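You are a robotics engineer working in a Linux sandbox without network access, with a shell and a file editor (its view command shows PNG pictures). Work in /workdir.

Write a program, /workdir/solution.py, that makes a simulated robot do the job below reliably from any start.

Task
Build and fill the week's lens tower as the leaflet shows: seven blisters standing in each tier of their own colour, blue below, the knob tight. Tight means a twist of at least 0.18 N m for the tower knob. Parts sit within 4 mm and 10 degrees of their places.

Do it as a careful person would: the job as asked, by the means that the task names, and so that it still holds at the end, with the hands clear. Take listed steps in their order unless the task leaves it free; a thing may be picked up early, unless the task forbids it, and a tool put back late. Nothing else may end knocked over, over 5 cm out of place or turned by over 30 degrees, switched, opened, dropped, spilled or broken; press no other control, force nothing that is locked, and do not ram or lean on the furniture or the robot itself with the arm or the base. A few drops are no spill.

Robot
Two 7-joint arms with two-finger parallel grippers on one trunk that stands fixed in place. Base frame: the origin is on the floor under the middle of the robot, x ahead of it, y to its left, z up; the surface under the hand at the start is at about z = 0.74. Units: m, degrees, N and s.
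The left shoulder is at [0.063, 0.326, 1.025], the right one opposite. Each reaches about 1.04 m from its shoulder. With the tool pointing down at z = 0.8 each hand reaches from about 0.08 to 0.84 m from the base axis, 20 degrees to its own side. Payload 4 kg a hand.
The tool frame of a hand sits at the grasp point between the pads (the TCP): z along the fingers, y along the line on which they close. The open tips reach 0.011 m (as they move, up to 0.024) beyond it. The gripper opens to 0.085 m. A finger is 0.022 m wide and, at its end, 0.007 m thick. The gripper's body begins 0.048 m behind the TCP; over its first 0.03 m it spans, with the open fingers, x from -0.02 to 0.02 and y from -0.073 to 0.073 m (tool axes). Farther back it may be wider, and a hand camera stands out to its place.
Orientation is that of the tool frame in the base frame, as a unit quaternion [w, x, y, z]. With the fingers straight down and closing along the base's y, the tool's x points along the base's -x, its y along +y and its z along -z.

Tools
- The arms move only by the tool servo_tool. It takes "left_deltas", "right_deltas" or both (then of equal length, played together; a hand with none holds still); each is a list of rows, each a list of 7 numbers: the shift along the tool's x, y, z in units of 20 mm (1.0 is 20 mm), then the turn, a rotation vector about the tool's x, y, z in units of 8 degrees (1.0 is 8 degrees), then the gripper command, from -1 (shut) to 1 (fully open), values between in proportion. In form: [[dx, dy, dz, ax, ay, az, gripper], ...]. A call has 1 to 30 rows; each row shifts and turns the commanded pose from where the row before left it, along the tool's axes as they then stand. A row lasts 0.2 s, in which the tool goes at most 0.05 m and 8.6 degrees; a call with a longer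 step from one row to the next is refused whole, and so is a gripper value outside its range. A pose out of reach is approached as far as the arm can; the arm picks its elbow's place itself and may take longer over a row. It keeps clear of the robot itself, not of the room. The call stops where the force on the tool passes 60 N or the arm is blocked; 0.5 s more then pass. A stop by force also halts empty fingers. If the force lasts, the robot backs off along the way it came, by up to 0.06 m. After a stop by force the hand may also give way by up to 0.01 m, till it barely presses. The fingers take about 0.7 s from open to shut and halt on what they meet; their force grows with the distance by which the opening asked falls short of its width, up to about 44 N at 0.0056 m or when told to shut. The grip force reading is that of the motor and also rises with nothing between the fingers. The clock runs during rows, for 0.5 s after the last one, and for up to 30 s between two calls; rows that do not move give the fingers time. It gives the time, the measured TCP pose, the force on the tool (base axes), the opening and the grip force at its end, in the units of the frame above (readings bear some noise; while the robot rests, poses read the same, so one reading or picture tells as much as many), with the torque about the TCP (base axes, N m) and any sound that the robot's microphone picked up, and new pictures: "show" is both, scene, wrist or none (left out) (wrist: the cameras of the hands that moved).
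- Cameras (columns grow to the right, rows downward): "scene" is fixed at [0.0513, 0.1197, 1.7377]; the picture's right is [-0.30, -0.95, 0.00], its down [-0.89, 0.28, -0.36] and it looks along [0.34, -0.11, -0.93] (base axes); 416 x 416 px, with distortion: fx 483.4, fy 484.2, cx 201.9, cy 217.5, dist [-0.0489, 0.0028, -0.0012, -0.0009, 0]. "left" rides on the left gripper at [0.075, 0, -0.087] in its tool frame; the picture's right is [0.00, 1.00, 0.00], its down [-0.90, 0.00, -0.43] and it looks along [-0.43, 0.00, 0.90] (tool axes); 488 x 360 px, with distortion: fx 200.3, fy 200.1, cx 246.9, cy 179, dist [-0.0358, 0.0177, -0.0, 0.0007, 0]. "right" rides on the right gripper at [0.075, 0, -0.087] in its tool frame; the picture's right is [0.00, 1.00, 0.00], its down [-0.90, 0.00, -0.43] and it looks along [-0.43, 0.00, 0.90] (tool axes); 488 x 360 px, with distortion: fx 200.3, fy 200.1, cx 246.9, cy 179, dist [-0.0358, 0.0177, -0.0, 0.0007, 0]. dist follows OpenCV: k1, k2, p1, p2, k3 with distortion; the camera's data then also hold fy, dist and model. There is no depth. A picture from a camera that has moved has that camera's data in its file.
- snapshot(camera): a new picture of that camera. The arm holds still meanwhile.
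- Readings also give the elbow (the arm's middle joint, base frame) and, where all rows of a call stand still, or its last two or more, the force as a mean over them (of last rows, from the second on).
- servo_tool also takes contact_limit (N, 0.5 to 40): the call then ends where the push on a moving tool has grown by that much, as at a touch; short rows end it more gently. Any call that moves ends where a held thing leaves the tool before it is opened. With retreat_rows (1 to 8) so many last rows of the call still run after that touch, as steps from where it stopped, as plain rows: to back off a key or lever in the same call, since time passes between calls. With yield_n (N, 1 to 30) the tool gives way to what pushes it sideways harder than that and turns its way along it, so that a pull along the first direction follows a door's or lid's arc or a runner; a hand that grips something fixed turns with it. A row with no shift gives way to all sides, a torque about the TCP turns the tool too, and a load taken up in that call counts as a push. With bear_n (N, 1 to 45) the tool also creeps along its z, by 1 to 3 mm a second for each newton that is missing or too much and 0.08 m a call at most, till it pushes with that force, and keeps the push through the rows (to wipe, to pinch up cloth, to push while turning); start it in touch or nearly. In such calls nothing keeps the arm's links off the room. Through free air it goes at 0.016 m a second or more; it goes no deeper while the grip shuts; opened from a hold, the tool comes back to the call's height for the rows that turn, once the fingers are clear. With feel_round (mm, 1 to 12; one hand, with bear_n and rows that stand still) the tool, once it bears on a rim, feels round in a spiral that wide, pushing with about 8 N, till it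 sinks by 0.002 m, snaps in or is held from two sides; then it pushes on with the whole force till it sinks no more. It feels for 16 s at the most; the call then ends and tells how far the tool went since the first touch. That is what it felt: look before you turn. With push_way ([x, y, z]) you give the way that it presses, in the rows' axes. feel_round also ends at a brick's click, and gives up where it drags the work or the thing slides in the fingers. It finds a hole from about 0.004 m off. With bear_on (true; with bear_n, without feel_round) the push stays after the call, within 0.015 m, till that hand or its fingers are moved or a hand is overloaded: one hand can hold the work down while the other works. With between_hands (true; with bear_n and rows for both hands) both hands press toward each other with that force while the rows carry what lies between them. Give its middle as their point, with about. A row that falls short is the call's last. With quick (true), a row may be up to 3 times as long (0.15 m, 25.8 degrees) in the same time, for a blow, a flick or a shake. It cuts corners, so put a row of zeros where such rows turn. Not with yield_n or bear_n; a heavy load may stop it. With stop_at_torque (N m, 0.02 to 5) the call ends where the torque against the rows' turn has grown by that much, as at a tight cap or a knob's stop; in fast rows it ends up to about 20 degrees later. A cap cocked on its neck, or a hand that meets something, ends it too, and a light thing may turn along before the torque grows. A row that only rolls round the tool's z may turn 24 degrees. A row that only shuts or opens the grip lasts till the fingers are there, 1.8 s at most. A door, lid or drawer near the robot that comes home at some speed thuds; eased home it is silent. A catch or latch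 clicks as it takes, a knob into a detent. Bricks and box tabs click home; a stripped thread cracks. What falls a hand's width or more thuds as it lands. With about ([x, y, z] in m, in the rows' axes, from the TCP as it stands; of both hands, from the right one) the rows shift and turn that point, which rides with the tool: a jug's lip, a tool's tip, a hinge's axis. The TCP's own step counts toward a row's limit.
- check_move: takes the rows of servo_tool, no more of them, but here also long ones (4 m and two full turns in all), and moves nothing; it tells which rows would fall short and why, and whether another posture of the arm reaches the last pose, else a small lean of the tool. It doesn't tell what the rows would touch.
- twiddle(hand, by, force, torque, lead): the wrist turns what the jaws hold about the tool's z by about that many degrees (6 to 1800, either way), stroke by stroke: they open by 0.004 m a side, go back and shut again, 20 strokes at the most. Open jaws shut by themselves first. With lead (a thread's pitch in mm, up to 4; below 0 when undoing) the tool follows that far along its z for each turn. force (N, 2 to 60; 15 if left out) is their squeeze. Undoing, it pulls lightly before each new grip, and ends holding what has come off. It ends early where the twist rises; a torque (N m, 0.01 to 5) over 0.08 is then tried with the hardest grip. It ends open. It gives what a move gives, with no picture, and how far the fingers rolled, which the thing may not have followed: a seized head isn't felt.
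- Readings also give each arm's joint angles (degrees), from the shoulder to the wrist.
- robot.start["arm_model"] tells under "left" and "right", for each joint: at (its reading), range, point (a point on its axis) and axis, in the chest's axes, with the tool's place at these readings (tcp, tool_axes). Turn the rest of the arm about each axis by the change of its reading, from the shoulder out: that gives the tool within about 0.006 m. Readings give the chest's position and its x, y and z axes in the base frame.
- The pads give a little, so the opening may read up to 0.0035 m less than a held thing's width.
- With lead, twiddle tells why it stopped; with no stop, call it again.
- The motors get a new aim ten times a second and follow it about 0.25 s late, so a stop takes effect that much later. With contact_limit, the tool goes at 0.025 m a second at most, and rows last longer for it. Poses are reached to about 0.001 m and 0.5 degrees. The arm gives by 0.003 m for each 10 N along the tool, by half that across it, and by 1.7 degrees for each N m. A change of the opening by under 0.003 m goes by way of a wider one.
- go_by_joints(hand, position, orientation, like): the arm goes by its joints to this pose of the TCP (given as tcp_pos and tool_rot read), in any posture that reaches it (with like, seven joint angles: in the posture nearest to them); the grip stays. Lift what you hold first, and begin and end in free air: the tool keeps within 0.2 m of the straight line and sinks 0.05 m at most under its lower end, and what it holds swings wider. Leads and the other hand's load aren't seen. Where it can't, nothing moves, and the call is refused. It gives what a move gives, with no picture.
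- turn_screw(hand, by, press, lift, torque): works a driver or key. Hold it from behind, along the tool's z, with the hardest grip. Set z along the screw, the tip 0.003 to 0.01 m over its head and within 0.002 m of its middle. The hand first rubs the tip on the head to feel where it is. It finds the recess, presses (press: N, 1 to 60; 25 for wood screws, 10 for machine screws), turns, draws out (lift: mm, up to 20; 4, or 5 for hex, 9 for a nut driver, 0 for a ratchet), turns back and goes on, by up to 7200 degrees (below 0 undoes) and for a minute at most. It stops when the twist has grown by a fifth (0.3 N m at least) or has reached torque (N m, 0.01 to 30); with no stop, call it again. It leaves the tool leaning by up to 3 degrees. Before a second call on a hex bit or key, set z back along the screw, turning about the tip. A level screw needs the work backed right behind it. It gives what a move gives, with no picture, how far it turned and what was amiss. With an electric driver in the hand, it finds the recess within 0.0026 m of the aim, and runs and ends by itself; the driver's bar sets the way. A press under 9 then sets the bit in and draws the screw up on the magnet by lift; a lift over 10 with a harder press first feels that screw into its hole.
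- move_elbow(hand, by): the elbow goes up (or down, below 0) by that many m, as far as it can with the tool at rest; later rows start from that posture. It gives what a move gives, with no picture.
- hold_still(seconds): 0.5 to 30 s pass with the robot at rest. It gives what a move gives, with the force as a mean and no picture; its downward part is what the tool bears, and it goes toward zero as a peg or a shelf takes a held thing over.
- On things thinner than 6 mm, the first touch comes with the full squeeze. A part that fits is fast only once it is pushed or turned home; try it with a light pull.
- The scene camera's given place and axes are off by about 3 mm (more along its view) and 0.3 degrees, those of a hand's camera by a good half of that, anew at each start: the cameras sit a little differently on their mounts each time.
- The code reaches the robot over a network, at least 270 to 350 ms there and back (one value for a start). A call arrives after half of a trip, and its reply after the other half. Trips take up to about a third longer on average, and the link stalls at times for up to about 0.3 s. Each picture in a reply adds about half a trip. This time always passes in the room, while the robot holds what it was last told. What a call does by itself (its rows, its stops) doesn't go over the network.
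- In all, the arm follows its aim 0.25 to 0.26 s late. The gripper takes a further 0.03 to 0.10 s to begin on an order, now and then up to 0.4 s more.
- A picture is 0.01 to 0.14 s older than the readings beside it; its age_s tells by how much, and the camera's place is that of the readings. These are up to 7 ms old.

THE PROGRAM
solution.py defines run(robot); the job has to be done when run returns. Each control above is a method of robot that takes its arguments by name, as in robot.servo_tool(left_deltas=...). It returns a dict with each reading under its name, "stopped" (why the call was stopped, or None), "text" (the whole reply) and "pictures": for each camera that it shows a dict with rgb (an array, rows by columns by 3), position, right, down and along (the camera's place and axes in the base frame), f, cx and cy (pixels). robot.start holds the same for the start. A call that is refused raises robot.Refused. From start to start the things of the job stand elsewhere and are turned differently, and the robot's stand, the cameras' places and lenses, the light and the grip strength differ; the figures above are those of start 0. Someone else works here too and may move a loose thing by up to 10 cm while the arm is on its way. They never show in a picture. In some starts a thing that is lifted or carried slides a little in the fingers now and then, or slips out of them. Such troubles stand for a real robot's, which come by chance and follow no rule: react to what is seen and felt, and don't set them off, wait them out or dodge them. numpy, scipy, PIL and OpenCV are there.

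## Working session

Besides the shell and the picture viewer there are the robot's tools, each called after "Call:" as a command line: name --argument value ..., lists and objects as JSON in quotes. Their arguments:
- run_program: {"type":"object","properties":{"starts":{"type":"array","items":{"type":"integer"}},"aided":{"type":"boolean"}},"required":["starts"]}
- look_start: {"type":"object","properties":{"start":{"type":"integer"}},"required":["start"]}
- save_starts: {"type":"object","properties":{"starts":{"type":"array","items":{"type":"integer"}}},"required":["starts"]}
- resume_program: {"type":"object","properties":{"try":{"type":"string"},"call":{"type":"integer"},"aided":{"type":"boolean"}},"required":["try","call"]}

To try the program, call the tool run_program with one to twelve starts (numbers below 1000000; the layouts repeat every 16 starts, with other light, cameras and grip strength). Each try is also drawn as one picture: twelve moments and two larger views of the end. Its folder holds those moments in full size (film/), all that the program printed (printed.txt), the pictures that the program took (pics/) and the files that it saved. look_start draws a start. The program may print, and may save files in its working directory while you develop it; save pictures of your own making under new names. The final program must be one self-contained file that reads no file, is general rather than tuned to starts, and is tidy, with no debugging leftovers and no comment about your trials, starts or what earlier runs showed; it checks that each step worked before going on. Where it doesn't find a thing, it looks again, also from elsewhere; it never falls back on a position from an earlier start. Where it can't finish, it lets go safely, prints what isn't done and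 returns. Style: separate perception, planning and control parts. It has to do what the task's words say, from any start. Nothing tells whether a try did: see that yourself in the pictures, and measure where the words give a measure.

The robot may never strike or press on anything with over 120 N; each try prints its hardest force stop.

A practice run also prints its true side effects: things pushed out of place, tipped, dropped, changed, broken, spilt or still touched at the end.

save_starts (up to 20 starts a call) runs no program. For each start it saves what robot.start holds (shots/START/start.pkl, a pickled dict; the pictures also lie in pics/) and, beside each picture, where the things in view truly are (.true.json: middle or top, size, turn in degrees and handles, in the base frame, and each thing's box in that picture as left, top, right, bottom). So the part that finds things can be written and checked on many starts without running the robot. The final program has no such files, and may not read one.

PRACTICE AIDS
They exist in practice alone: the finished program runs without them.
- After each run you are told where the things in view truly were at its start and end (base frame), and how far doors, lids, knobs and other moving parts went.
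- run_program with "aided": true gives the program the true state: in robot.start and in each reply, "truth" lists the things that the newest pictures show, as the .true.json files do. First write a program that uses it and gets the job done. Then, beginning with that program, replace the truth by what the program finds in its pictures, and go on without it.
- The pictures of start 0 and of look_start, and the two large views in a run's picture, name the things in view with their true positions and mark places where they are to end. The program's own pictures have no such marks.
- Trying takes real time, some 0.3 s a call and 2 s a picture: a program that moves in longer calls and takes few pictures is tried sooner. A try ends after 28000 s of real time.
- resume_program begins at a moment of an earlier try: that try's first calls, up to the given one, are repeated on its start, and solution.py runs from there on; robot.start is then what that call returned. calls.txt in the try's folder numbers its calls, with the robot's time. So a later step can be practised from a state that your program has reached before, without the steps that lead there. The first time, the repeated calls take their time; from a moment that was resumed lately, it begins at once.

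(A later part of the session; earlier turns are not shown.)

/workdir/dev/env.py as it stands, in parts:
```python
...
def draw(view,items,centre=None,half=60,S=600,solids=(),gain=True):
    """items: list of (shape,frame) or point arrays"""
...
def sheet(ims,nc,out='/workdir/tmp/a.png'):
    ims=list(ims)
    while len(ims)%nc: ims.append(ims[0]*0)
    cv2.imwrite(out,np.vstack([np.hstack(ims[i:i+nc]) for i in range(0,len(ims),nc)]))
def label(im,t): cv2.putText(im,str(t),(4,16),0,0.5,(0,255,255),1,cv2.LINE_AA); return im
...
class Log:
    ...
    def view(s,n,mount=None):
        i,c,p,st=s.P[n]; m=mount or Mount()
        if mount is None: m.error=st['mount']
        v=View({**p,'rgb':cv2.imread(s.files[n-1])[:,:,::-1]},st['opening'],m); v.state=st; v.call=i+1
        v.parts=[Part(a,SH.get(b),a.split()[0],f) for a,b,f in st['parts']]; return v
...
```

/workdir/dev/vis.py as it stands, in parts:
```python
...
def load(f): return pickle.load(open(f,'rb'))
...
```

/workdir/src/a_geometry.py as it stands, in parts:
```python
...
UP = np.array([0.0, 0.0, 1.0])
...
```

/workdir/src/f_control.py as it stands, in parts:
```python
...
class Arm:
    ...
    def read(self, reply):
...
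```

```bash
cd /workdir && cat src/g_job.py
```

```text
# ======================================================================================
# The job
# ======================================================================================

class Job:
    def __init__(self, robot):
        self.robot = robot
        self.left, self.right = Arm(robot, 'left'), Arm(robot, 'right')
        self.loose, self.fixtures = [], []
        self.foot, self.stack, self.filled = None, [], []

    # ---- what stands where ----

    def solids(self, without=()):
        parts = [*self.loose, *self.fixtures, *([self.foot] if self.foot else []), *self.stack, *self.filled]
        return [solid for part in parts if part not in without for solid in part.solids()]

    def arm_for(self, part):
        """The arm on that part's side; the other one makes way."""
        arm, other = (self.left, self.right) if part.pose[1, 3] > self.foot.pose[1, 3] else (self.right, self.left)
        self.make_way(other)
        return arm

    def make_way(self, arm):
        if apart(arm.tool, arm.rest_pose()) > 0.02:
            self.travel(arm, [arm.rest_pose()])

    def travel(self, arm, targets, then=None):
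        """Goes to the first of the targets that the arm can reach, and gives its number."""
        solids = self.solids()
        for number, target in enumerate(targets):
            route = arm.route(target, solids)
            if route and arm.can_follow(route + ([then[number]] if then else [])):
                arm.drive(route)
                return number
            note('no way', number, route is None, brief(target))  #D
        raise Trouble(f'the {arm.name} arm finds no way')

    def effort(self, arm, tool):
        return strain(tool, arm.side) + abs(wound_yaw(tool, arm.side, arm.yaw) - arm.yaw) / 400

    def look_at(self, arm, position, distance=0.27, slant=8.0):
        """A picture of a place from above."""
        solids, points = self.solids(), arm.points()
        tools = [look_pose(position, distance + extra, yaw, lean, slant + lean)
                 for extra in (0, 0.06) for lean in (0, 20) for yaw in range(0, 360, 30)]
        costs = [self.effort(arm, tool) + (number // 12) * 0.4 + 5 * soft(clearance([tool], points, solids), 0.025, 0)
                 for number, tool in enumerate(tools)]
        self.travel(arm, [tools[i] for i in np.argsort(costs)[:8]])
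        return arm.look()

    def survey(self):
        views = []
        for arm in (self.left, self.right):
            arm.go_home()
            for x in (0.30, 0.50):
                self.travel(arm, [look_pose((x, arm.side * 0.2, 1.12), 0, 0)])
                views.append(arm.look())
            self.make_way(arm)
        return views

    def calibrate(self, arm, tier):
        """Learns how the camera sits from views of a tier all round; gives those views."""
        views = []
        rounds = [(30, 0.27, 0), (110, 0.19, 0), (200, 0.27, -12), (290, 0.19, 0)]
        for yaw, distance, lean in rounds * 3:
            solids = self.solids()
            tools = [look_pose(place(tier.pose) + UP * TIER.deck, distance + extra, arm.side * yaw, lean, 12)
                     for extra in (0, 0.04, 0.08, 0.12)]
            self.travel(arm, [tool for tool in tools if clearance([tool], arm.points(), solids) > 0.02])
            view = arm.look()
            found = find_round(TIER, tier.colour, [view], [self.foot])
            if not found:
                raise Trouble(f'the {tier.name} is out of sight')
            if apart(found[0], tier.pose) > 7 * MM or abs(wrap(heading(found[0]) - heading(tier.pose), DAY_ANGLE)) > 3:
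                views, tier.pose = [], found[0]
            views.append(view)
            if len(views) == len(rounds):
                tier.pose = fit_resting(TIER, tier.pose, views).pose
                sway = (1e-5, 1e-3, 1e-3) if tilt(tier.pose) < 0.1 else (1.5 * MM, 4, 4)
                fit = fit_shape(TIER, tier.pose, views, (5 * MM, 5 * MM, *sway, 5), self.foot.solids(),
                                (5, 4, 3, 2, 1.5, 1.5), arm.mount)
                note('mount', arm.name, arm.mount.error[:3] * 1e3, np.degrees(arm.mount.error[3:]), np.round(fit.shares, 2), brief(fit.pose))  #D
                if min(fit.shares) > 0.6:
                    tier.pose = fit_resting(TIER, fit.pose, views).pose
                    return views
                views, arm.mount.error = [], np.zeros(6)
        raise Trouble(f'the views of the {tier.name} do not agree')

    def take_stock(self):
        views = self.survey()

        def add(name, shape, colour, count=1):
            others = [*self.loose, *self.fixtures, *([self.foot] if self.foot else [])]
            parts = [Part(name, shape, colour, frame) for frame in find_round(shape, colour, views, others, count)]
            for arm, x, y in product((self.right, self.left), (0.33, 0.55), (0.38, 0.15)):
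                if len(parts) < count:
                    self.make_way(self.left if arm is self.right else self.right)
                    views.append(self.look_at(arm, (x, arm.side * y, MAT_TOP), 0.33))
                    parts = [Part(name, shape, colour, frame) for frame in find_round(shape, colour, views, others, count)]
            if len(parts) < count:
                raise Trouble(f'no {name} in sight')
            return parts

        self.foot, = add('foot', FOOT, 'dark')
        leaflet = find_leaflet(views, self.foot.pose)
        if leaflet is not None:
            self.fixtures.append(Part('leaflet', LEAFLET, 'white', leaflet))
        for name, shape, colour, count in (('blue tier', TIER, 'blue', 1), ('purple tier', TIER, 'purple', 1),
                                           ('lid', LID, 'white', 1), ('spacer', SPACER, 'white', 2),
                                           ('knob', KNOB, 'dark', 1)):
            self.loose += add(name, shape, colour, count)
        for colour in ('purple', 'blue'):
            tier = self.named(colour + ' tier')[0]
            arm = self.arm_for(tier)
            near = self.calibrate(arm, tier)
            near += [view for view in views if view.mount is arm.mount]
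            for frame in find_blisters(colour, near, [*self.loose, *self.fixtures, self.foot]):
                self.loose.append(Part(colour + ' blister', SUNK_BLISTER, colour, frame))
                self.fixtures.append(Part('rack', RACK, 'wood', frame))
            for _ in range(3):
                if len(self.named(colour + ' blister')) < DAYS:
                    middle = np.mean([place(part.pose) for part in self.named(colour + ' blister')], 0)
                    near.append(self.look_at(arm, middle + (0.03 * _, 0.03 * arm.side * _, 0), 0.22))
                    self.loose = [part for part in self.loose if part.name != colour + ' blister']
                    for frame in find_blisters(colour, near, [*self.loose, *self.fixtures[:1], self.foot]):
                        self.loose.append(Part(colour + ' blister', SUNK_BLISTER, colour, frame))
        view = self.look_at(arm, place(self.foot.pose), 0.33, 3)
        found = recognise_at(FOOT, place(self.foot.pose), [view, *near[:4]])
        self.foot.pose = found[1].pose
        self.check_tower(arm, view)

    def named(self, name):
        return [part for part in self.loose if part.name == name]

    def check_tower(self, arm, view, hiding=()):
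        """Measures the tower anew, by its top tier or else by its foot."""
        tiers = [part for part in self.stack if part.shape is TIER]
        mark = tiers[-1] if tiers else self.foot
        solids = [*self.solids(without=[mark, self.foot]), *(FOOT.masks(self.foot.pose) if tiers else []), *hiding]
        guess = search_shape(mark.shape, [mark.pose @ turn('z', yaw) for yaw in ((0, -4, 4, -8, 8) if tiers else (0,))],
                             [view], 6 * MM, solids=solids)[0][1]
        fit = fit_level(mark.shape, guess, [view], solids)
        note('tower', mark.name, 'share %.2f n %d' % (fit.share, fit.count), 'moved', (place(fit.pose) - place(mark.pose)) * 1e3, '%.1f' % wrap(heading(fit.pose) - heading(mark.pose)))  #D
        if fit.share < 0.5 or fit.count < 30:
            raise Trouble('the tower is not where it was')
        moved = pose(place(fit.pose) - place(mark.pose))
        spun = fit.pose @ inverse(mark.pose)
        for part in [self.foot, *self.stack, *self.filled]:
            part.pose = (spun if part is mark or (part.colour == mark.colour and tiers) else moved) @ part.pose
        if not tiers and not hiding:
            self.foot.pose = self.foot.pose @ turn('z', foot_heading([view], self.foot.pose))
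            note('foot', brief(self.foot.pose))  #D

    # ---- the round parts ----

    def examine(self, arm, part):
        """Looks at a loose round part from above, and follows it if it has been moved."""
        for _ in range(3):
            view = self.look_at(arm, place(part.pose) + UP * part.shape.height)
            others = [other for other in [*self.loose, *self.fixtures, self.foot] if other is not part]
            found = recognise_at(part.shape, place(part.pose), [view], self.solids(without=[part]))
            if found:
                part.pose = found[1].pose
                return view
            frames = find_round(part.shape, part.colour, [view], others)
            if frames:
                part.pose = frames[0]
        raise Trouble(f'the {part.name} is out of sight')

    def pick_up(self, part, least_lean):
        shape, width = part.shape, 2 * part.shape.hub_radius
        floor = shape.height - 13 * MM if shape in (SPACER, KNOB) else shape.deck + 1.5 * MM
        for _ in range(4):
            arm = self.arm_for(part)
            arm.asked_opening = width + 0.016
            overhead = self.examine(arm, part)
            solids, points = self.solids(without=[part]), arm.points()
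            level = part.pose @ turn('z', -heading(part.pose))
            grips = [(lean, inverse(part.pose) @ level @ turn('z', yaw) @ pinch(width, floor, lean))
                     for lean in sorted({least_lean, max(least_lean, 15), max(least_lean, 28)}) for yaw in range(0, 360, 15)]
            costs = [self.effort(arm, part.pose @ grip) + (lean - least_lean) / 25
                     + 10 * soft(clearance([part.pose @ grip], points, solids), 0.012, -0.01) for lean, grip in grips]
            grips = [grips[i][1] for i in np.argsort(costs)[:10]]
            grip = grips[self.travel(arm, [part.pose @ shift(z=0.05) @ grip for grip in grips],
                                     [part.pose @ grip for grip in grips])]
            note('grip', part.name, brief(part.pose @ grip), 'costs', np.sort(costs)[:3], 'clear %.1f' % (1e3 * clearance([part.pose @ grip], points, solids)), arm.joints)  #D
            found = recognise_at(shape, place(part.pose), [overhead, arm.look()], solids)
            note('pregrasp', part.name, found and (np.round(found[1].shares, 2), brief(found[1].pose)))  #D
            if not found or min(found[1].shares) < 0.5:
                continue
            grip = turn('z', heading(part.pose) - heading(found[1].pose)) @ grip
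            part.pose = found[1].pose
            arm.move(part.pose @ shift(z=0.022) @ grip)
            if arm.move(part.pose @ grip, 4 * MM, contact_limit=5):
                note('touched on the way down', arm.force)  #D
                arm.move(part.pose @ shift(z=0.05) @ grip)
                continue
            arm.settle(part.pose @ grip, 0.7 * MM)
            arm.set_opening(0)
            note('closed %.1f' % (arm.opening * 1e3), arm.force, (place(inverse(part.pose @ grip) @ arm.tool)) * 1e3)  #D
            if abs(arm.opening - width + MM) > 3.5 * MM:
                arm.set_opening(width + 0.016)
                arm.move(part.pose @ shift(z=0.05) @ grip)
                continue
            hold = inverse(arm.tool) @ part.pose
            arm.load, arm.hold = part, shift(y=-hold[1, 3]) @ hold
            self.loose.remove(part)
            arm.rise(arm.tool[2, 3] + 0.03, 0.01)
            self.check_hold(arm, arm.look())  #D
            return arm
        raise Trouble(f'the {part.name} could not be picked up')

    def check_hold(self, arm, view):
        """Measures how the part in the hand sits."""
        shape = arm.load.shape
        fit = fit_shape(shape, arm.tool @ arm.hold, [view], (2 * MM, 2 * MM, 1 * MM, 3, 3, 5 if shape is TIER else 1e-3))
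        change = step_of(inverse(arm.hold) @ inverse(arm.tool) @ fit.pose)
        note('hold', arm.load.name, 'op %.1f share %.2f n %d' % (arm.opening * 1e3, fit.share, fit.count), change[:3] * 1e3, np.degrees(change[3:]), 'in tool', place(inverse(arm.tool) @ fit.pose) * 1e3 - place(arm.hold) * 1e3)  #D
        return fit

    def stack_top(self):
        return FOOT.height + sum(part.shape.height for part in self.stack)

    def thread(self, part, least_lean):
        """Picks a part up and lowers it down the post onto the stack."""
        arm = self.pick_up(part, least_lean)
        shape = part.shape
        level = self.stack_top()
        above = shift(z=FOOT.stud_top + 0.022 - level)
        turns = [turn('z', yaw) for yaw in np.arange(0, 360, DAY_ANGLE if shape is TIER else 15)]

        def seat(spin):
            return self.foot.pose @ shift(z=level) @ spin @ inverse(arm.hold)

        solids = self.solids(without=[self.foot, *self.stack, *self.filled])
        turns.sort(key=lambda spin: self.effort(arm, seat(spin)) + strain(above @ seat(spin), arm.side)
                   + 10 * soft(clearance([seat(spin)], hand_points(arm.opening), solids), 0.012, -0.01))
        spin = turns[self.travel(arm, [above @ seat(spin) for spin in turns], [seat(spin) for spin in turns])]
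        view = arm.look()
        fit = self.check_hold(arm, view)
        if fit.share > 0.6 and shape in (TIER, LID):
            arm.hold = inverse(arm.tool) @ fit.pose
        self.check_tower(arm, view, shape.solids(arm.tool @ arm.hold))
        note('post clearance %.1f' % (1e3 * clearance([seat(spin)], hand_points(arm.opening), self.solids())), arm.joints)  #D
        arm.settle(shift(z=-0.016) @ above @ seat(spin), 0.7 * MM)
        for _ in range(8):
            stopped = arm.move(shift(z=-2 * MM) @ seat(spin), 3 * MM, contact_limit=6)
            gap = arm.tool[2, 3] - seat(spin)[2, 3]
            note('lower', part.name, bool(stopped), 'gap', (place(arm.tool) - place(seat(spin))) * 1e3, 'F', arm.force, 'op %.1f' % (arm.opening * 1e3))  #D
            if shape is KNOB:
                arm.look()  #D
                raise Trouble('knob')  #D
            if gap < 2 * MM:
                break
            self.check_hold(arm, arm.look())  #D
            arm.settle(shift(z=gap + 2 * MM) @ seat(spin), 0.5 * MM)
        else:
            raise Trouble(f'the {part.name} does not go down the post')
        part.pose = self.foot.pose @ shift(z=level) @ spin
        self.stack.append(part)
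        arm.load = None
        arm.set_opening(arm.opening + 0.012)
        arm.rise(arm.tool[2, 3] + FOOT.stud_top + 0.02 - level - shape.height)
        self.check_tower(arm, arm.look())

    # ---- the blisters ----

    def pick_blister(self, arm, part, lean):
        grip = shift(y=BLISTER.plate / 2 - BLISTER.half_depth) @ turn('z', 180) @ pinch(0, 30.5 * MM, lean)
        for _ in range(5):
            arm.asked_opening = 0.016
            self.travel(arm, [part.pose @ shift(z=0.04) @ grip], [part.pose @ grip])
            view = arm.look()
            guess = search_shape(part.shape, [part.pose, part.pose @ turn('z', 180)], [view], 7 * MM, MM)[0][1]
            fit = fit_level(part.shape, guess, [view])
            note('rack', part.name, 'share %.2f' % fit.share, (place(fit.pose) - place(part.pose)) * 1e3, brief(fit.pose))  #D
            if fit.share < 0.5:
                raise Trouble('blister not there')
            flipped = abs(wrap(heading(fit.pose) - heading(part.pose))) > 90
            part.pose = fit.pose
            if flipped:
                continue
            arm.move(part.pose @ shift(z=0.019) @ grip)
            if arm.move(part.pose @ grip, 4 * MM, contact_limit=4):
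                raise Trouble('touched the blister')
            arm.settle(part.pose @ grip, 0.7 * MM)
            arm.set_opening(0)
            note('closed %.1f' % (arm.opening * 1e3), arm.force, place(inverse(part.pose) @ arm.tool @ inverse(grip)) * 1e3)  #D
            error = inverse(part.pose) @ arm.tool @ inverse(grip)
            arm.load, arm.hold = part, inverse(grip) @ shift(-error[0, 3], 0, -error[2, 3])
            arm.rise(arm.tool[2, 3] + 0.05, 0.01)
            arm.look()  #D
            if arm.opening > 1.2 * MM:
                self.loose.remove(part)
                return
            arm.load = None
        raise Trouble('blister lost')

    def insert_blister(self, arm, tier, day):
        part = arm.load

        def seat(height=0.0):
            return shift(z=height) @ tier.pose @ TIER.seat(day) @ inverse(arm.hold)

        depth = TIER.deck - TIER.slot_floor
        self.travel(arm, [seat(depth + 0.04)], [seat()])
        for height, within in ((depth + 0.006, 1.5 * MM), (None, None)):
            view = arm.look()
            if arm.opening < 1.2 * MM:
                raise Trouble('blister lost')
            self.check_tower(arm, view, BLISTER.solids(arm.tool @ arm.hold))
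            if height:
                arm.move(seat(height), 0.015)
        for _ in range(8):
            arm.settle(seat(depth + 1.5 * MM), 0.4 * MM)
            before = place(inverse(seat()) @ arm.tool)  #D
            stopped = arm.move(seat(depth - 4 * MM), 1.5 * MM, contact_limit=2.5)
            error = place(inverse(tier.pose @ TIER.seat(day)) @ arm.tool @ arm.hold)
            note('engage', day, bool(stopped), 'from', before[:2] * 1e3, 'at', error * 1e3, 'F', arm.force)  #D
            if error[2] < depth - 2 * MM:
                break
            arm.look()  #D
        else:
            raise Trouble('the blister does not go into its slot')
        stopped = arm.move(seat(0.5 * MM), 3 * MM, contact_limit=4)
        note('seated', bool(stopped), place(inverse(tier.pose @ TIER.seat(day)) @ arm.tool @ arm.hold) * 1e3, 'F', arm.force)  #D
        part.pose, arm.load = tier.pose @ TIER.seat(day), None
        self.filled.append(part)
        arm.set_opening(0.014)
        arm.rise(arm.tool[2, 3] + 0.035)
        arm.look()  #D

    def fill(self, tier):
        for day in range(DAYS):
            part = self.named(tier.colour + ' blister')[0]
            arm = self.arm_for(part)
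            self.pick_blister(arm, part, 8 if tier is self.stack[0] else 0)
            self.insert_blister(arm, tier, day)

    def build(self):
        self.take_stock()
        for colour, tier_lean, spacer_lean in (('blue', 34, 26), ('purple', 10, 0)):
            tier = self.named(colour + ' tier')[0]
            self.thread(tier, tier_lean)
            self.fill(tier)
            side = 1 if colour == 'blue' else -1
            self.thread(max(self.named('spacer'), key=lambda part: side * part.pose[1, 3]), spacer_lean)
        self.thread(self.named('lid')[0], 0)
        self.thread(self.named('knob')[0], 0)


def run(robot):
    try:
        Job(robot).build()
    except Trouble as trouble:
        print('Not done:', trouble)
```

```bash
cd /workdir && cat dev/build.py dev/hook.py dev/env.py dev/e7.py; cat tmp/c1.py tmp/v1.py tmp/v2.py; cat runs/014_start0/notes.txt | tail -40
```

```text
import glob,sys,re
s=''.join(open(f).read() for f in sorted(glob.glob('/workdir/src/*.py')))
if len(sys.argv)>1 and sys.argv[1]=='final':
    s=''.join(l for l in s.splitlines(True) if not l.rstrip().endswith('#D'))
else:
    s+=open('/workdir/dev/hook.py').read()
    for f in sys.argv[1:]: s+=open(f).read()
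compile(s,'solution.py','exec')
open('/workdir/solution.py','w').write(s); print(len(s.splitlines()),'lines')

# ---------------- development hooks ----------------
import pickle as _pk, traceback as _tb, time as _tm
np.set_printoptions(precision=1, suppress=True, linewidth=200)
_S = {'t': 0.0, 'n': 0, 'pic': 0, 'log': [], 'f': None, 'job': None}
def brief(f): return '(%.1f %.1f %.1f y%.1f t%.1f)' % (*(place(f) * 1e3), heading(f), tilt(f))
def note(*a):
    t = '[%d %.0f p%d] ' % (_S['n'], _S['t'], _S['pic']) + ' '.join(str(x) for x in a)
    if _S['f']: _S['f'].write(t + '\n'); _S['f'].flush()
    elif _S.get('echo'): print(t)
class _Proxy:
    def __init__(s, r): s._r = r; s.start = r.start; s.Refused = r.Refused
    def __getattr__(s, name):
        def call(**k):
            _S['n'] += 1
            try: rep = getattr(s._r, name)(**k)
            except s.Refused as e:
                note('REFUSED', name, str(e)[:300]); _S['log'].append({'name': name, 'args': k, 'refused': str(e)}); raise
            _S['t'] = rep.get('time', _S['t'])
            e = {'name': name, 'args': k, 'reply': {a: b for a, b in rep.items() if a != 'pictures'}, 'pics': {}}
            for c, p in (rep.get('pictures') or {}).items():
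                _S['pic'] += 1
                e['pics'][c] = {**{a: b for a, b in p.items() if a != 'rgb'}, 'no': _S['pic']}
            j = _S['job']
            if e['pics'] and j is not None and k.get('camera') in ('left', 'right'):
                a = getattr(j, k['camera'])
                e['state'] = dict(tool=a.tool, opening=a.opening, mount=a.mount.error.copy(), hold=a.hold if a.load else None, load=a.load.name if a.load else None,
                                  parts=[(p.name, type(p.shape).__name__, p.pose) for p in [*j.loose, *j.fixtures, *j.stack, *j.filled, j.foot] if p is not None and p.pose is not None])
            if name == 'check_move' and 'every row' not in rep['text']: note('check', rep['text'][:260].replace('\n', ' '))
            if name in ('twiddle',) or (rep.get('stopped') and ('contact_limit' not in k or 'left the' in rep['stopped'])): note(name, 'stopped', rep.get('stopped'), rep.get('left_tcp_pos'), rep.get('right_tcp_pos'))
            for key in rep:
                if 'sound' in key and rep[key]: note('SOUND', rep[key])
            if e['pics'] and 'truth' in rep and e.get('state') and e['state']['load']:
                F = a.tool @ a.hold; sh = a.load.shape; mid = carry(F, (0, 0, sh.height / 2))
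                T = [t for t in rep['truth'] if a.load.name.split()[-1] in t['name'] and 'centre' in t]
                if T:
                    t = min(T, key=lambda t: np.linalg.norm(np.array(t['centre']) - mid))
                    note('   TRUE hold', a.load.name, F[:3, :3].T @ (np.array(t['centre']) - mid) * 1e3, 'z %.0f' % (F[2, 3] * 1e3), {k: v for k, v in t.items() if k not in ('name', 'centre', 'box', 'handles', 'size', 'foot_top_z')})
            _S['log'].append(e)
            return rep
        return call
_init = Job.__init__
def _init2(self, robot): _init(self, robot); _S['job'] = self
Job.__init__ = _init2
_run = run
def run(robot):
    _S['f'] = open('notes.txt', 'w'); t0 = _tm.process_time()
    try: _run(_Proxy(robot))
    except Exception:
        note(_tb.format_exc()); print(_tb.format_exc()[-500:])
    note('end cpu %.0f' % (_tm.process_time() - t0))
    _pk.dump(_S['log'], open('log.pkl', 'wb'))
import glob,pickle,sys,os
def source(names=None):
    fs=sorted(glob.glob('/workdir/src/*.py'))
    return ''.join(open(f).read() for f in fs)
for _f in sorted(glob.glob('/workdir/src/*.py')): exec(compile(open(_f).read(),_f,'exec'))
exec(open('/workdir/dev/hook.py').read()); _S['echo']=True
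np.set_printoptions(precision=2,suppress=True,linewidth=170)
def q2R(q): return Rotation.from_quat([q[1],q[2],q[3],q[0]]).as_matrix()
def oldview(f,mount=None):
    d=pickle.load(open(f,'rb')); v=View(d['pic'],d['op'],mount or Mount()); v.truth=d['truth']; return v
def draw(view,items,centre=None,half=60,S=600,solids=(),gain=True):
    """items: list of (shape,frame) or point arrays"""
    pts=[]
    for it in items:
        if isinstance(it,tuple):
            sh,fr=it; o=sh.outline(carry(inverse(fr),view.eye)); P=carry(fr,o.points); P=P[view.sees(P,[*solids,*sh.masks(fr)])]
        else: P=np.array(it).reshape(-1,3)
        pts.append(view.project(P))
    c=np.vstack(pts).mean(0) if centre is None else view.project(np.array(centre))
    k=S/(2*half); M=np.array([[-k,0,S/2+k*c[0]],[0,-k,S/2+k*c[1]]])
    im=cv2.warpAffine(view.rgb[:,:,::-1].copy(),M,(S,S),flags=cv2.INTER_CUBIC)
    im=im*(245./np.percentile(im,99.7) if gain else 150)
    im=np.clip(im,0,255).astype(np.uint8)
    for p,col in zip(pts,[(0,0,255),(0,255,0),(0,255,255),(255,0,255)]*9):
        for q in p@M[:,:2].T+M[:,2]: cv2.circle(im,(int(q[0]*16),int(q[1]*16)),20,col,-1,cv2.LINE_AA,4)
    return im
def sheet(ims,nc,out='/workdir/tmp/a.png'):
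    ims=list(ims)
    while len(ims)%nc: ims.append(ims[0]*0)
    cv2.imwrite(out,np.vstack([np.hstack(ims[i:i+nc]) for i in range(0,len(ims),nc)]))
def label(im,t): cv2.putText(im,str(t),(4,16),0,0.5,(0,255,255),1,cv2.LINE_AA); return im
SH={'Foot':FOOT,'Tier':TIER,'Spacer':SPACER,'Lid':LID,'Knob':KNOB,'Blister':SUNK_BLISTER,'Leaflet':LEAFLET,'Rack':RACK}
class Log:
    def __init__(s,d):
        s.d=d if d.startswith('/') else '/workdir/runs/'+d; s.L=pickle.load(open(s.d+'/log.pkl','rb')); s.P={}
        for i,e in enumerate(s.L):
            for c,p in e.get('pics',{}).items(): s.P[p['no']]=(i,c,p,e.get('state'))
        s.files=[f for f in sorted(glob.glob(s.d+'/pics/*.png')) if not os.path.basename(f).startswith('000_')]
        s.files.sort(key=lambda f:int(os.path.basename(f).split('_')[0]))
    def view(s,n,mount=None):
        i,c,p,st=s.P[n]; m=mount or Mount()
        if mount is None: m.error=st['mount']
        v=View({**p,'rgb':cv2.imread(s.files[n-1])[:,:,::-1]},st['opening'],m); v.state=st; v.call=i+1
        v.parts=[Part(a,SH.get(b),a.split()[0],f) for a,b,f in st['parts']]; return v
def full(v,w=488): return cv2.resize(np.clip(v.rgb[::-1,::-1,::-1]*150,0,255).astype(np.uint8),(w,w*360//488),interpolation=cv2.INTER_AREA if w<488 else cv2.INTER_CUBIC)
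def _run(robot):
    import random
    job = Job(robot); job.left.go_home(); job.right.go_home()
    T = robot.start['truth']; rnd = random.Random(int(robot.start['left_tcp_pos'][0] * 1e4))
    job.take_stock()
    tier = job.named('blue tier')[0]; job.thread(tier, 34)
    for colour, arm, other in (('blue', job.left, job.right), ('purple', job.right, job.left)):
        job.make_way(other)
        for k, part in enumerate(job.named(colour + ' blister')[::-1]):
            try: job.pick_blister(arm, part, 8)
            except Trouble as t: note('trouble', t); continue
            H = inverse(arm.hold); P = part.pose
            kind = ['rack', 'way', 'deck', 'rim', 'slot', 'deck', 'way'][k] if colour == 'blue' else ['rack', 'way', 'rack', 'way', 'way', 'rim', 'way'][k]
            day = (k * 3) % 7; S = tier.pose @ TIER.seat(day)
            if kind == 'rack': W = shift(rnd.uniform(-.01, .01), rnd.uniform(-.012, .012), 0.056) @ P @ turn('z', rnd.uniform(-30, 30))
            elif kind == 'way': a = rnd.uniform(0.3, 0.55); W = upright((*(place(P) * (1 - a) + a * place(job.foot.pose))[:2] + [rnd.uniform(-.04, .08), 0], 0.815), heading(P) + rnd.uniform(-150, 150))
            elif kind == 'deck': W = S @ shift(rnd.uniform(0, .012), rnd.uniform(-.004, .004), 0.03)
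            elif kind == 'slot': W = S @ shift(0.003, 0, 0.03)
            else: W = S @ shift(rnd.uniform(.02, .04), 0, 0.035)
            if kind in ('way', 'rack') and apart(W, job.foot.pose) < 0.1: W = shift(*(unit((place(W) - place(job.foot.pose)) * (1, 1, 0)) * (0.1 - apart(W, job.foot.pose)))) @ W
            W = W @ turn('x', rnd.choice([-12, -5, 0, 5, 12])) @ turn('y', rnd.choice([0, 0, 0, 25]) if kind != 'deck' else 0)
            try: job.travel(arm, [W @ H])
            except Trouble as t: note('trouble', t)
            here = place(arm.tool @ arm.hold); arm.load = None; arm.set_opening(0.04); arm.rise(arm.tool[2, 3] + 0.04); arm.asked_opening = 0.085
            first = _S['pic'] + 1; y0 = rnd.uniform(0, 360); n = 0
            for yaw in y0 + np.array([0, 120, 240, 60, 180, 300]):
                tools = [look_pose(here * (1, 1, 0) + UP * 0.77, d, yaw, 10, 22) for d in (0.2, 0.24, 0.28)]
                try: job.travel(arm, [t for t in tools if clearance([t], arm.points(), job.solids()) > 0.02])
                except Trouble: continue
                arm.look(); n += 1
                if n == 3: break
            TT = [t for t in _S['log'][-1]['reply'].get('truth', []) if colour + ' lens' in t['name']]
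            note('DROP', colour, kind, first, _S['pic'], *here, [(t['centre'], t['yaw'], t['tilt']) for t in TT if t['tilt'] > 3 or abs(t['centre'][2] - 0.775) > 0.002])
exec(open('/workdir/dev/env.py').read())
L=Log(sys.argv[1]); h=sys.argv[2]
for i in range(int(sys.argv[3]),int(sys.argv[4])+1):
    e=L.L[i-1]; r=e.get('reply',{}); a=e['args']; d=a.get(h+'_deltas')
    print(i,e['name'],len(d) if d else '', 'grip %.2f'%d[-1][6] if d else '', {k:v for k,v in a.items() if 'deltas' not in k}, (r.get('stopped') or '')[:50], r.get(h+'_tcp_pos',''), r.get(h+'_ft_force',''), r.get(h+'_opening',''))
exec(open('/workdir/dev/env.py').read())
L=Log(sys.argv[1]); ims=[]
for n in map(int,sys.argv[2:]):
    v=L.view(n); st=v.state
    items=[(BLISTER_FACE,v.tool@st['hold'])] if st['hold'] is not None else [v.tool[:3,3]]
    c=carry(v.tool,(0.01,0,0.035))
    ims.append(label(draw(v,items,centre=c,half=32,S=400),n))
sheet(ims,3)
exec(open('/workdir/dev/env.py').read())
ims=[]
for a in sys.argv[1:]:
    r,ns=a.split(':'); L=Log(r)
    for n in map(int,ns.split(',')):
        v=L.view(n); st=v.state
        tier=[p for p in v.parts if p.shape is TIER and p.pose[2,3]>0.76][-1]
        solids=[s for p in v.parts if p is not tier and p.shape for s in p.solids()]
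        if st['hold'] is not None: solids+=BLISTER.solids(v.tool@st['hold'])
        ims.append(label(draw(v,[(TIER,tier.pose)],centre=carry(tier.pose,(0,0,0.025)),half=85,S=500,solids=solids),n))
sheet(ims,3)
[64 178 p18] blister? blue score 0.54 share 0.41 (296.1 294.4 752.0 y1.5 t0.0)
[64 178 p18] blister? blue score 0.37 share 0.33 (295.4 291.0 752.0 y-165.0 t0.0)
[64 178 p18] blister? blue score 0.63 share 0.40 (373.7 269.2 752.0 y-2.7 t0.0)
[64 178 p18] blister? blue score 0.41 share 0.18 (380.2 264.5 752.0 y177.4 t0.0)
[64 178 p18] blister? blue score 0.53 share 0.34 (375.2 320.3 752.0 y1.8 t0.0)
[64 178 p18] blister? blue score 0.43 share 0.21 (375.7 315.9 752.0 y180.0 t0.0)
[67 193 p19] recognise Foot 2 score 0.62 share 0.83 (470.5 48.2 740.0 y0.0 t0.0)
[67 193 p19] tower foot share 0.87 n 110 moved [-0.2  0.   0. ] 0.0
[67 193 p19] foot (470.3 48.2 740.0 y-25.0 t0.0)
[70 197 p20] recognise Tier 1 score 0.81 share 1.00 (493.0 255.8 740.0 y26.9 t0.0)
[72 201 p20] grip blue tier (493.0 263.2 786.9 y-90.0 t146.0) costs [0.  0.  0.1] clear 61.9 [-13.   38.8   2.1 106.  -43.9  54.2 -42.6]
[73 201 p21] recognise Tier 2 score 0.41 share 0.54 (493.0 255.8 740.0 y26.9 t0.0)
[73 201 p21] pregrasp blue tier (array([0.1, 1. ]), '(493.0 255.8 740.0 y26.9 t0.0)')
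[76 206 p22] recognise Tier 1 score 0.83 share 1.00 (471.9 209.3 740.0 y26.7 t0.0)
[79 209 p23] recognise Tier 1 score 0.82 share 0.99 (471.9 209.5 740.0 y26.6 t0.0)
[81 213 p23] grip blue tier (471.9 216.9 786.9 y-90.0 t146.0) costs [0.  0.  0.1] clear 36.7 [ -8.4  36.9   0.8 111.9 -48.2  48.9 -42.6]
[82 213 p24] recognise Tier 2 score 0.65 share 0.37 (471.9 210.5 748.0 y26.8 t0.0)
[82 213 p24] pregrasp blue tier None
[85 218 p25] recognise Tier 1 score 0.82 share 0.99 (472.1 209.5 740.0 y26.6 t0.0)
[87 222 p25] grip blue tier (472.1 216.9 786.9 y-90.0 t146.0) costs [0.  0.  0.1] clear 36.9 [ -8.5  37.3   0.7 111.8 -48.5  48.6 -42.1]
[88 222 p26] recognise Tier 2 score 0.67 share 0.36 (472.0 210.4 748.0 y26.8 t0.0)
[88 222 p26] pregrasp blue tier None
[91 227 p27] recognise Tier 1 score 0.82 share 0.98 (471.8 209.4 740.0 y26.7 t0.0)
[93 231 p27] grip blue tier (471.8 216.8 786.9 y-90.0 t146.0) costs [0.  0.  0.1] clear 36.7 [ -9.   37.   -0.8 111.6 -47.3  48.2 -43.9]
[94 231 p28] recognise Tier 2 score 0.67 share 0.36 (471.9 210.4 748.0 y26.7 t0.0)
[94 231 p28] pregrasp blue tier None
[94 231 p28] Traceback (most recent call last):
  File "solution.py", line 1461, in run
    try: _run(_Proxy(robot))
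         ~~~~^^^^^^^^^^^^^^^
  File "solution.py", line 1471, in _run
    tier = job.named('blue tier')[0]; job.thread(tier, 34)
                                      ~~~~~~~~~~^^^^^^^^^^
  File "solution.py", line 1283, in thread
    arm = self.pick_up(part, least_lean)
  File "solution.py", line 1268, in pick_up
    raise Trouble(f'the {part.name} could not be picked up')
<run_path>.Trouble: the blue tier could not be picked up

[94 231 p28] end cpu 103
```

View /workdir/start0/pics/000_scene.png

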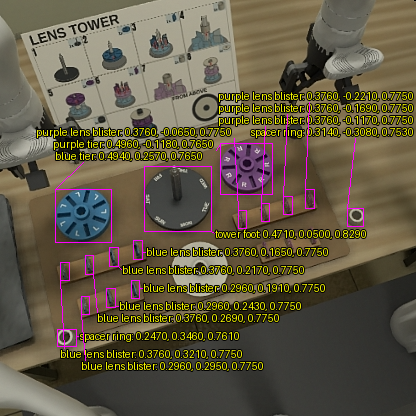

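```bash
cd /workdir && grep -v "blister?" runs/014_start0/notes.txt | head -60; grep -c "blister?" runs/014_start0/notes.txt; grep -E "no way|check|trouble|DROP" runs/014_start5/notes.txt | cut -c1-260 | head -50
```

```text
[20 32 p4] recognise Foot 2 score 0.64 share 0.92 (468.4 49.5 748.0 y0.0 t0.0)
[20 32 p4] recognise Tier 2 score 0.82 share 1.00 (490.4 256.5 748.0 y26.8 t0.0)
[20 32 p4] recognise Tier 2 score 0.79 share 0.98 (493.2 -118.5 748.0 y25.7 t0.0)
[20 32 p4] recognise Lid 1 score 0.81 share 1.00 (302.9 49.4 748.0 y-0.0 t0.0)
[20 32 p4] recognise Lid 2 score 0.38 share 0.31 (682.0 208.2 748.0 y0.0 t0.0)
[20 32 p4] recognise Spacer 1 score 0.69 share 0.84 (240.1 356.9 745.0 y-0.1 t24.5)
[20 32 p4] recognise Spacer 1 score 0.69 share 0.96 (312.5 -316.4 744.3 y0.0 t20.6)
[20 32 p4] recognise Knob 2 score 0.69 share 0.95 (550.2 -259.3 748.0 y-0.0 t0.0)
[23 45 p5] recognise Tier 1 score 0.73 share 1.00 (493.7 -117.4 748.0 y25.8 t0.0)
[26 50 p6] recognise Tier 1 score 0.76 share 1.00 (496.0 -116.3 748.0 y25.8 t0.0)
[29 56 p7] recognise Tier 1 score 0.77 share 1.00 (497.2 -118.4 748.0 y25.8 t0.0)
[32 61 p8] recognise Tier 1 score 0.79 share 0.98 (495.3 -119.4 748.0 y25.8 t0.0)
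[32 61 p8] mount right [-0.2 -3.1  6.9] [-0.4  0.1 -0. ] [1.  1.  0.7 1. ] (495.7 -118.0 740.0 y25.8 t0.0)
[46 124 p12] recognise Tier 1 score 0.80 share 1.00 (490.8 255.6 748.0 y26.8 t0.0)
[49 129 p13] recognise Tier 1 score 0.77 share 1.00 (493.2 254.2 748.0 y26.9 t0.0)
[52 135 p14] recognise Tier 1 score 0.83 share 1.00 (495.2 256.1 748.0 y26.9 t0.0)
[55 140 p15] recognise Tier 1 score 0.79 share 0.98 (493.5 258.1 748.0 y26.9 t0.0)
[55 140 p15] mount left [-1.1 -3.4  6.9] [-0.6  0.1  0. ] [1.  1.  0.9 1. ] (493.4 256.2 740.0 y26.8 t0.0)
[67 193 p19] recognise Foot 2 score 0.62 share 0.83 (470.5 48.2 740.0 y0.0 t0.0)
[67 193 p19] tower foot share 0.87 n 110 moved [-0.2  0.   0. ] 0.0
[67 193 p19] foot (470.3 48.2 740.0 y-25.0 t0.0)
[70 197 p20] recognise Tier 1 score 0.81 share 1.00 (493.0 255.8 740.0 y26.9 t0.0)
[72 201 p20] grip blue tier (493.0 263.2 786.9 y-90.0 t146.0) costs [0.  0.  0.1] clear 61.9 [-13.   38.8   2.1 106.  -43.9  54.2 -42.6]
[73 201 p21] recognise Tier 2 score 0.41 share 0.54 (493.0 255.8 740.0 y26.9 t0.0)
[73 201 p21] pregrasp blue tier (array([0.1, 1. ]), '(493.0 255.8 740.0 y26.9 t0.0)')
[76 206 p22] recognise Tier 1 score 0.83 share 1.00 (471.9 209.3 740.0 y26.7 t0.0)
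[79 209 p23] recognise Tier 1 score 0.82 share 0.99 (471.9 209.5 740.0 y26.6 t0.0)
[81 213 p23] grip blue tier (471.9 216.9 786.9 y-90.0 t146.0) costs [0.  0.  0.1] clear 36.7 [ -8.4  36.9   0.8 111.9 -48.2  48.9 -42.6]
[82 213 p24] recognise Tier 2 score 0.65 share 0.37 (471.9 210.5 748.0 y26.8 t0.0)
[82 213 p24] pregrasp blue tier None
[85 218 p25] recognise Tier 1 score 0.82 share 0.99 (472.1 209.5 740.0 y26.6 t0.0)
[87 222 p25] grip blue tier (472.1 216.9 786.9 y-90.0 t146.0) costs [0.  0.  0.1] clear 36.9 [ -8.5  37.3   0.7 111.8 -48.5  48.6 -42.1]
[88 222 p26] recognise Tier 2 score 0.67 share 0.36 (472.0 210.4 748.0 y26.8 t0.0)
[88 222 p26] pregrasp blue tier None
[91 227 p27] recognise Tier 1 score 0.82 share 0.98 (471.8 209.4 740.0 y26.7 t0.0)
[93 231 p27] grip blue tier (471.8 216.8 786.9 y-90.0 t146.0) costs [0.  0.  0.1] clear 36.7 [ -9.   37.   -0.8 111.6 -47.3  48.2 -43.9]
[94 231 p28] recognise Tier 2 score 0.67 share 0.36 (471.9 210.4 748.0 y26.7 t0.0)
[94 231 p28] pregrasp blue tier None
[94 231 p28] Traceback (most recent call last):
  File "solution.py", line 1461, in run
    try: _run(_Proxy(robot))
         ~~~~^^^^^^^^^^^^^^^
  File "solution.py", line 1471, in _run
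    tier = job.named('blue tier')[0]; job.thread(tier, 34)
                                      ~~~~~~~~~~^^^^^^^^^^
  File "solution.py", line 1283, in thread
    arm = self.pick_up(part, least_lean)
  File "solution.py", line 1268, in pick_up
    raise Trouble(f'the {part.name} could not be picked up')
<run_path>.Trouble: the blue tier could not be picked up

[94 231 p28] end cpu 103
124
[106 196 p26] DROP blue rack 24 26 0.3528823613533871 0.2529877546849268 0.8077747462026635 [([0.341, 0.229, 0.768], -20.0, 90)]
[128 236 p31] DROP blue way 29 31 0.43797781681248954 0.10169096787417306 0.8168789020267746 [([0.426, 0.117, 0.775], 0.0, 7), ([0.41, 0.075, 0.752], -149.0, 90), ([0.341, 0.229, 0.768], -20.0, 90)]
[150 273 p36] DROP blue deck 34 36 0.5598958220699489 -0.01981566809747349 0.7982118872157856 [([0.426, 0.117, 0.775], 0.0, 7), ([0.551, -0.014, 0.797], -26.0, 36), ([0.41, 0.075, 0.752], -149.0, 90), ([0.341, 0.229, 0.768], -20.0, 90)]
[173 321 p41] DROP blue rim 39 41 0.47838547942765564 0.05558973680644191 0.8042827951964455 [([0.426, 0.117, 0.775], 0.0, 6), ([0.436, 0.043, 0.754], 155.0, 96), ([0.551, -0.014, 0.797], -25.0, 36), ([0.41, 0.074, 0.752], -149.0, 97), ([0.341, 0.229, 0.768], 
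[186 339 p43] check left hand would fall short: row 19 (row 19: joint 6 at its end (1 is at the shoulder); short by 0.007 m and 2.0 degrees; another posture of the arm reaches the last pose)
[186 339 p43] no way 0 False (541.9 -40.1 853.7 y103.2 t165.6)
[186 339 p43] trouble the left arm finds no way
[198 360 p46] DROP blue slot 44 46 0.42642377868843084 0.21750382314420535 0.8016001579888095 [([0.426, 0.117, 0.775], 0.0, 6), ([0.433, 0.219, 0.778], 0.0, 30), ([0.436, 0.043, 0.754], 155.0, 95), ([0.551, -0.014, 0.797], -25.0, 36), ([0.41, 0.074, 0.753], -1
[221 403 p51] DROP blue deck 49 51 0.5344742202757192 0.043314887108747556 0.796888714308868 [([0.426, 0.117, 0.775], 0.0, 6), ([0.529, 0.035, 0.797], 76.0, 41), ([0.433, 0.219, 0.778], 0.0, 30), ([0.436, 0.043, 0.754], 155.0, 95), ([0.551, -0.014, 0.797], -26
[245 442 p56] DROP blue way 54 56 0.5186437642857431 0.10124542298802418 0.8150366809132444 [([0.516, 0.1, 0.771], -28.0, 0), ([0.529, 0.035, 0.797], 76.0, 41), ([0.433, 0.22, 0.778], 0.0, 30), ([0.436, 0.043, 0.754], 155.0, 95), ([0.551, -0.014, 0.797], -25.0
[272 488 p61] DROP purple rack 59 61 0.3490058219211929 -0.25308644694773874 0.8068557669418277 []
[296 525 p66] DROP purple way 64 66 0.37560655933532267 -0.12499720691083212 0.814476018404271 []
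[320 562 p71] DROP purple rack 69 71 0.343589301953964 -0.1479822959652794 0.8074699988490497 []
[342 594 p76] DROP purple way 74 76 0.4449432023867744 -0.15995066679411374 0.8143158057334593 [([0.488, -0.135, 0.762], -71.0, 90)]
[364 632 p81] DROP purple way 79 81 0.47008632005656203 -0.1360463872542335 0.8136753658738252 [([0.461, -0.16, 0.762], -153.0, 90), ([0.489, -0.135, 0.762], -94.0, 90)]
[386 674 p86] DROP purple rim 84 86 0.538147059368406 0.06252607262597332 0.8021921903097933 [([0.55, 0.122, 0.762], 37.0, 90), ([0.461, -0.16, 0.762], -151.0, 90), ([0.489, -0.135, 0.762], -87.0, 90)]
[409 710 p91] DROP purple way 89 91 0.531774855278622 -0.10062355649061855 0.8149948807275192 [([0.533, -0.1, 0.771], 144.0, 0), ([0.55, 0.122, 0.762], 29.0, 90), ([0.461, -0.16, 0.762], -151.0, 90), ([0.489, -0.135, 0.762], -87.0, 90)]
```

```bash
cd /workdir && ls shots; python - <<'E'
import json,glob
for s in sorted(glob.glob('shots/*'),key=lambda s:int(s.split('/')[1]))[:16]:
    T={}
    for f in glob.glob(s+'/pics/*.true.json'):
        d=json.load(open(f))
        d=d if isinstance(d,list) else d.get('things',d)
        for t in d:
            c=t.get('centre') or t.get('top')
            T[(t['name'],tuple(c))]=t
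    out=[]
    for (n,c),t in sorted(T.items()):
        if 'blister' in n: continue
        out.append('%s(%d,%d,%d%s)'%(n.split()[0][:4]+n.split()[-1][:1],c[0]*1e3,c[1]*1e3,c[2]*1e3,' t%d'%t['tilt'] if t.get('tilt',0)>1 else ''))
    print(s[6:],' '.join(out))
E
```

```text
0
1
10
11
12
13
14
15
2
3
4
5
6
7
8
9
0 bluet(494,257,765) purpt(496,-118,765) spacr(247,346,761) spacr(314,-308,753) towef(471,50,829)
1 bluet(496,218,765) purpt(474,-131,765) spacr(473,-261,761) spacr(531,330,761) towef(471,50,829)
2 bluet(567,184,765) purpt(596,-360,762 t5) spacr(399,-333,757 t19) spacr(590,280,761) towef(531,0,829)
3 bluet(518,165,765) purpt(496,-168,765) spacr(250,-307,761) spacr(462,297,761) towef(471,0,829)
4 bluet(496,218,765) purpt(496,-118,765) spacr(276,-282,757 t20) spacr(557,332,761) towef(471,50,829)
5 bluet(546,168,765) purpt(548,-250,765) spacr(423,-350,753) spacr(510,279,761) towef(521,0,829)
6 bluet(496,267,765) purpt(496,-118,765) spacr(305,331,761) spacr(560,-264,761) towef(471,50,829)
7 bluet(511,227,765) purpt(496,-118,765) spacr(268,-282,757 t20) spacr(484,343,761) towef(471,50,829)
8 bluet(596,218,765) purpt(596,-118,765) spacr(384,-243,761) spacr(683,317,757 t20) towef(571,50,829)
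9 bluet(496,118,765) purpt(496,-218,765) spacr(403,-426,753) spacr(579,230,759 t29) towef(456,-38,829)
10 bluet(483,236,765) purpt(496,-118,765) spacr(518,-375,753) spacr(549,340,761) towef(471,50,829)
11 bluet(596,118,765) purpt(685,-375,763 t6) spacr(384,-408,753) spacr(656,216,761) towef(594,-54,829)
12 bluet(555,216,765) purpt(546,-118,765) spacr(301,-219,761) spacr(305,331,761) towef(521,50,829)
13 bluet(560,227,765) purpt(546,-118,765) spacr(494,322,761) spacr(517,-227,761) towef(521,50,829)
14 bluet(569,204,765) purpt(546,-118,765) spacr(700,309,753) spacr(707,-266,753) towef(521,50,829)
15 bluet(496,268,765) purpt(496,-68,765) spacr(483,374,761) spacr(555,-179,761) towef(471,100,829)
```

```bash
cd /workdir && ls runs/014_start5 runs/014_start5/film | head -30; head -c 600 runs/014_start5/printed.txt; python - <<'E'
import pickle,glob,numpy as np
for d in sorted(glob.glob('runs/*/log.pkl')):
    L=pickle.load(open(d,'rb')); last={}; out=[]
    for i,e in enumerate(L):
        for t in (e.get('reply',{}).get('truth') or []):
            n=t['name']
            if 'blister' in n or 'spacer' in n or 'centre' not in t: continue
            c=np.array(t['centre'])
            if n in last and np.linalg.norm(c[:2]-last[n][:2])>0.004 and abs(c[2]-last[n][2])<0.006 and c[2]<0.77+0.06*('foot' in n): out.append((i,n,(last[n]*1e3).round().tolist(),(c*1e3).round().tolist()))
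            last[n]=c
    if last: print(d[5:-8],out[:4])
E
```

```text
runs/014_start5:
calls.txt
film
film.png
log.pkl
notes.txt
pics
printed.txt
solution.py

runs/014_start5/film:
00_0s.png
01_22s.png
02_71s.png
03_96s.png
04_121s.png
05_174s.png
06_218s.png
07_305s.png
08_381s.png
09_477s.png
10_661s.png
11_711s.pngTraceback (most recent call last):
  File "<stdin>", line 5, in <module>
AttributeError: 'tuple' object has no attribute 'get'
```

```bash
cd /workdir && cat > tmp/d1.py <<'E'
exec(open('/workdir/dev/env.py').read())
import re,ast
def drops(run):
    out=[]
    for l in open('/workdir/runs/%s/notes.txt'%run):
        m=re.search(r'DROP (\w+) (\w+) (\d+) (\d+) (\S+) (\S+) (\S+) (.*)',l)
        if m: out.append((m[1],m[2],int(m[3]),int(m[4]),np.array([float(m[i]) for i in (5,6,7)]),ast.literal_eval(m[8])))
    return out
if __name__=='__main__':
    ims=[]
    for run in ('014_start5','014_start9'):
        L=Log(run)
        for c,k,a,b,here,T in drops(run):
            v=L.view(a)
            ims.append(label(draw(v,[],centre=here*(1,1,0)+UP*.765,half=62,S=250) if 0 else draw(v,[here],centre=here*(1,1,0)+UP*.765,half=62,S=250),'%s %d'%(k,a)))
    sheet(ims,7)
E
python tmp/d1.py
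```

```text
(no output)
```

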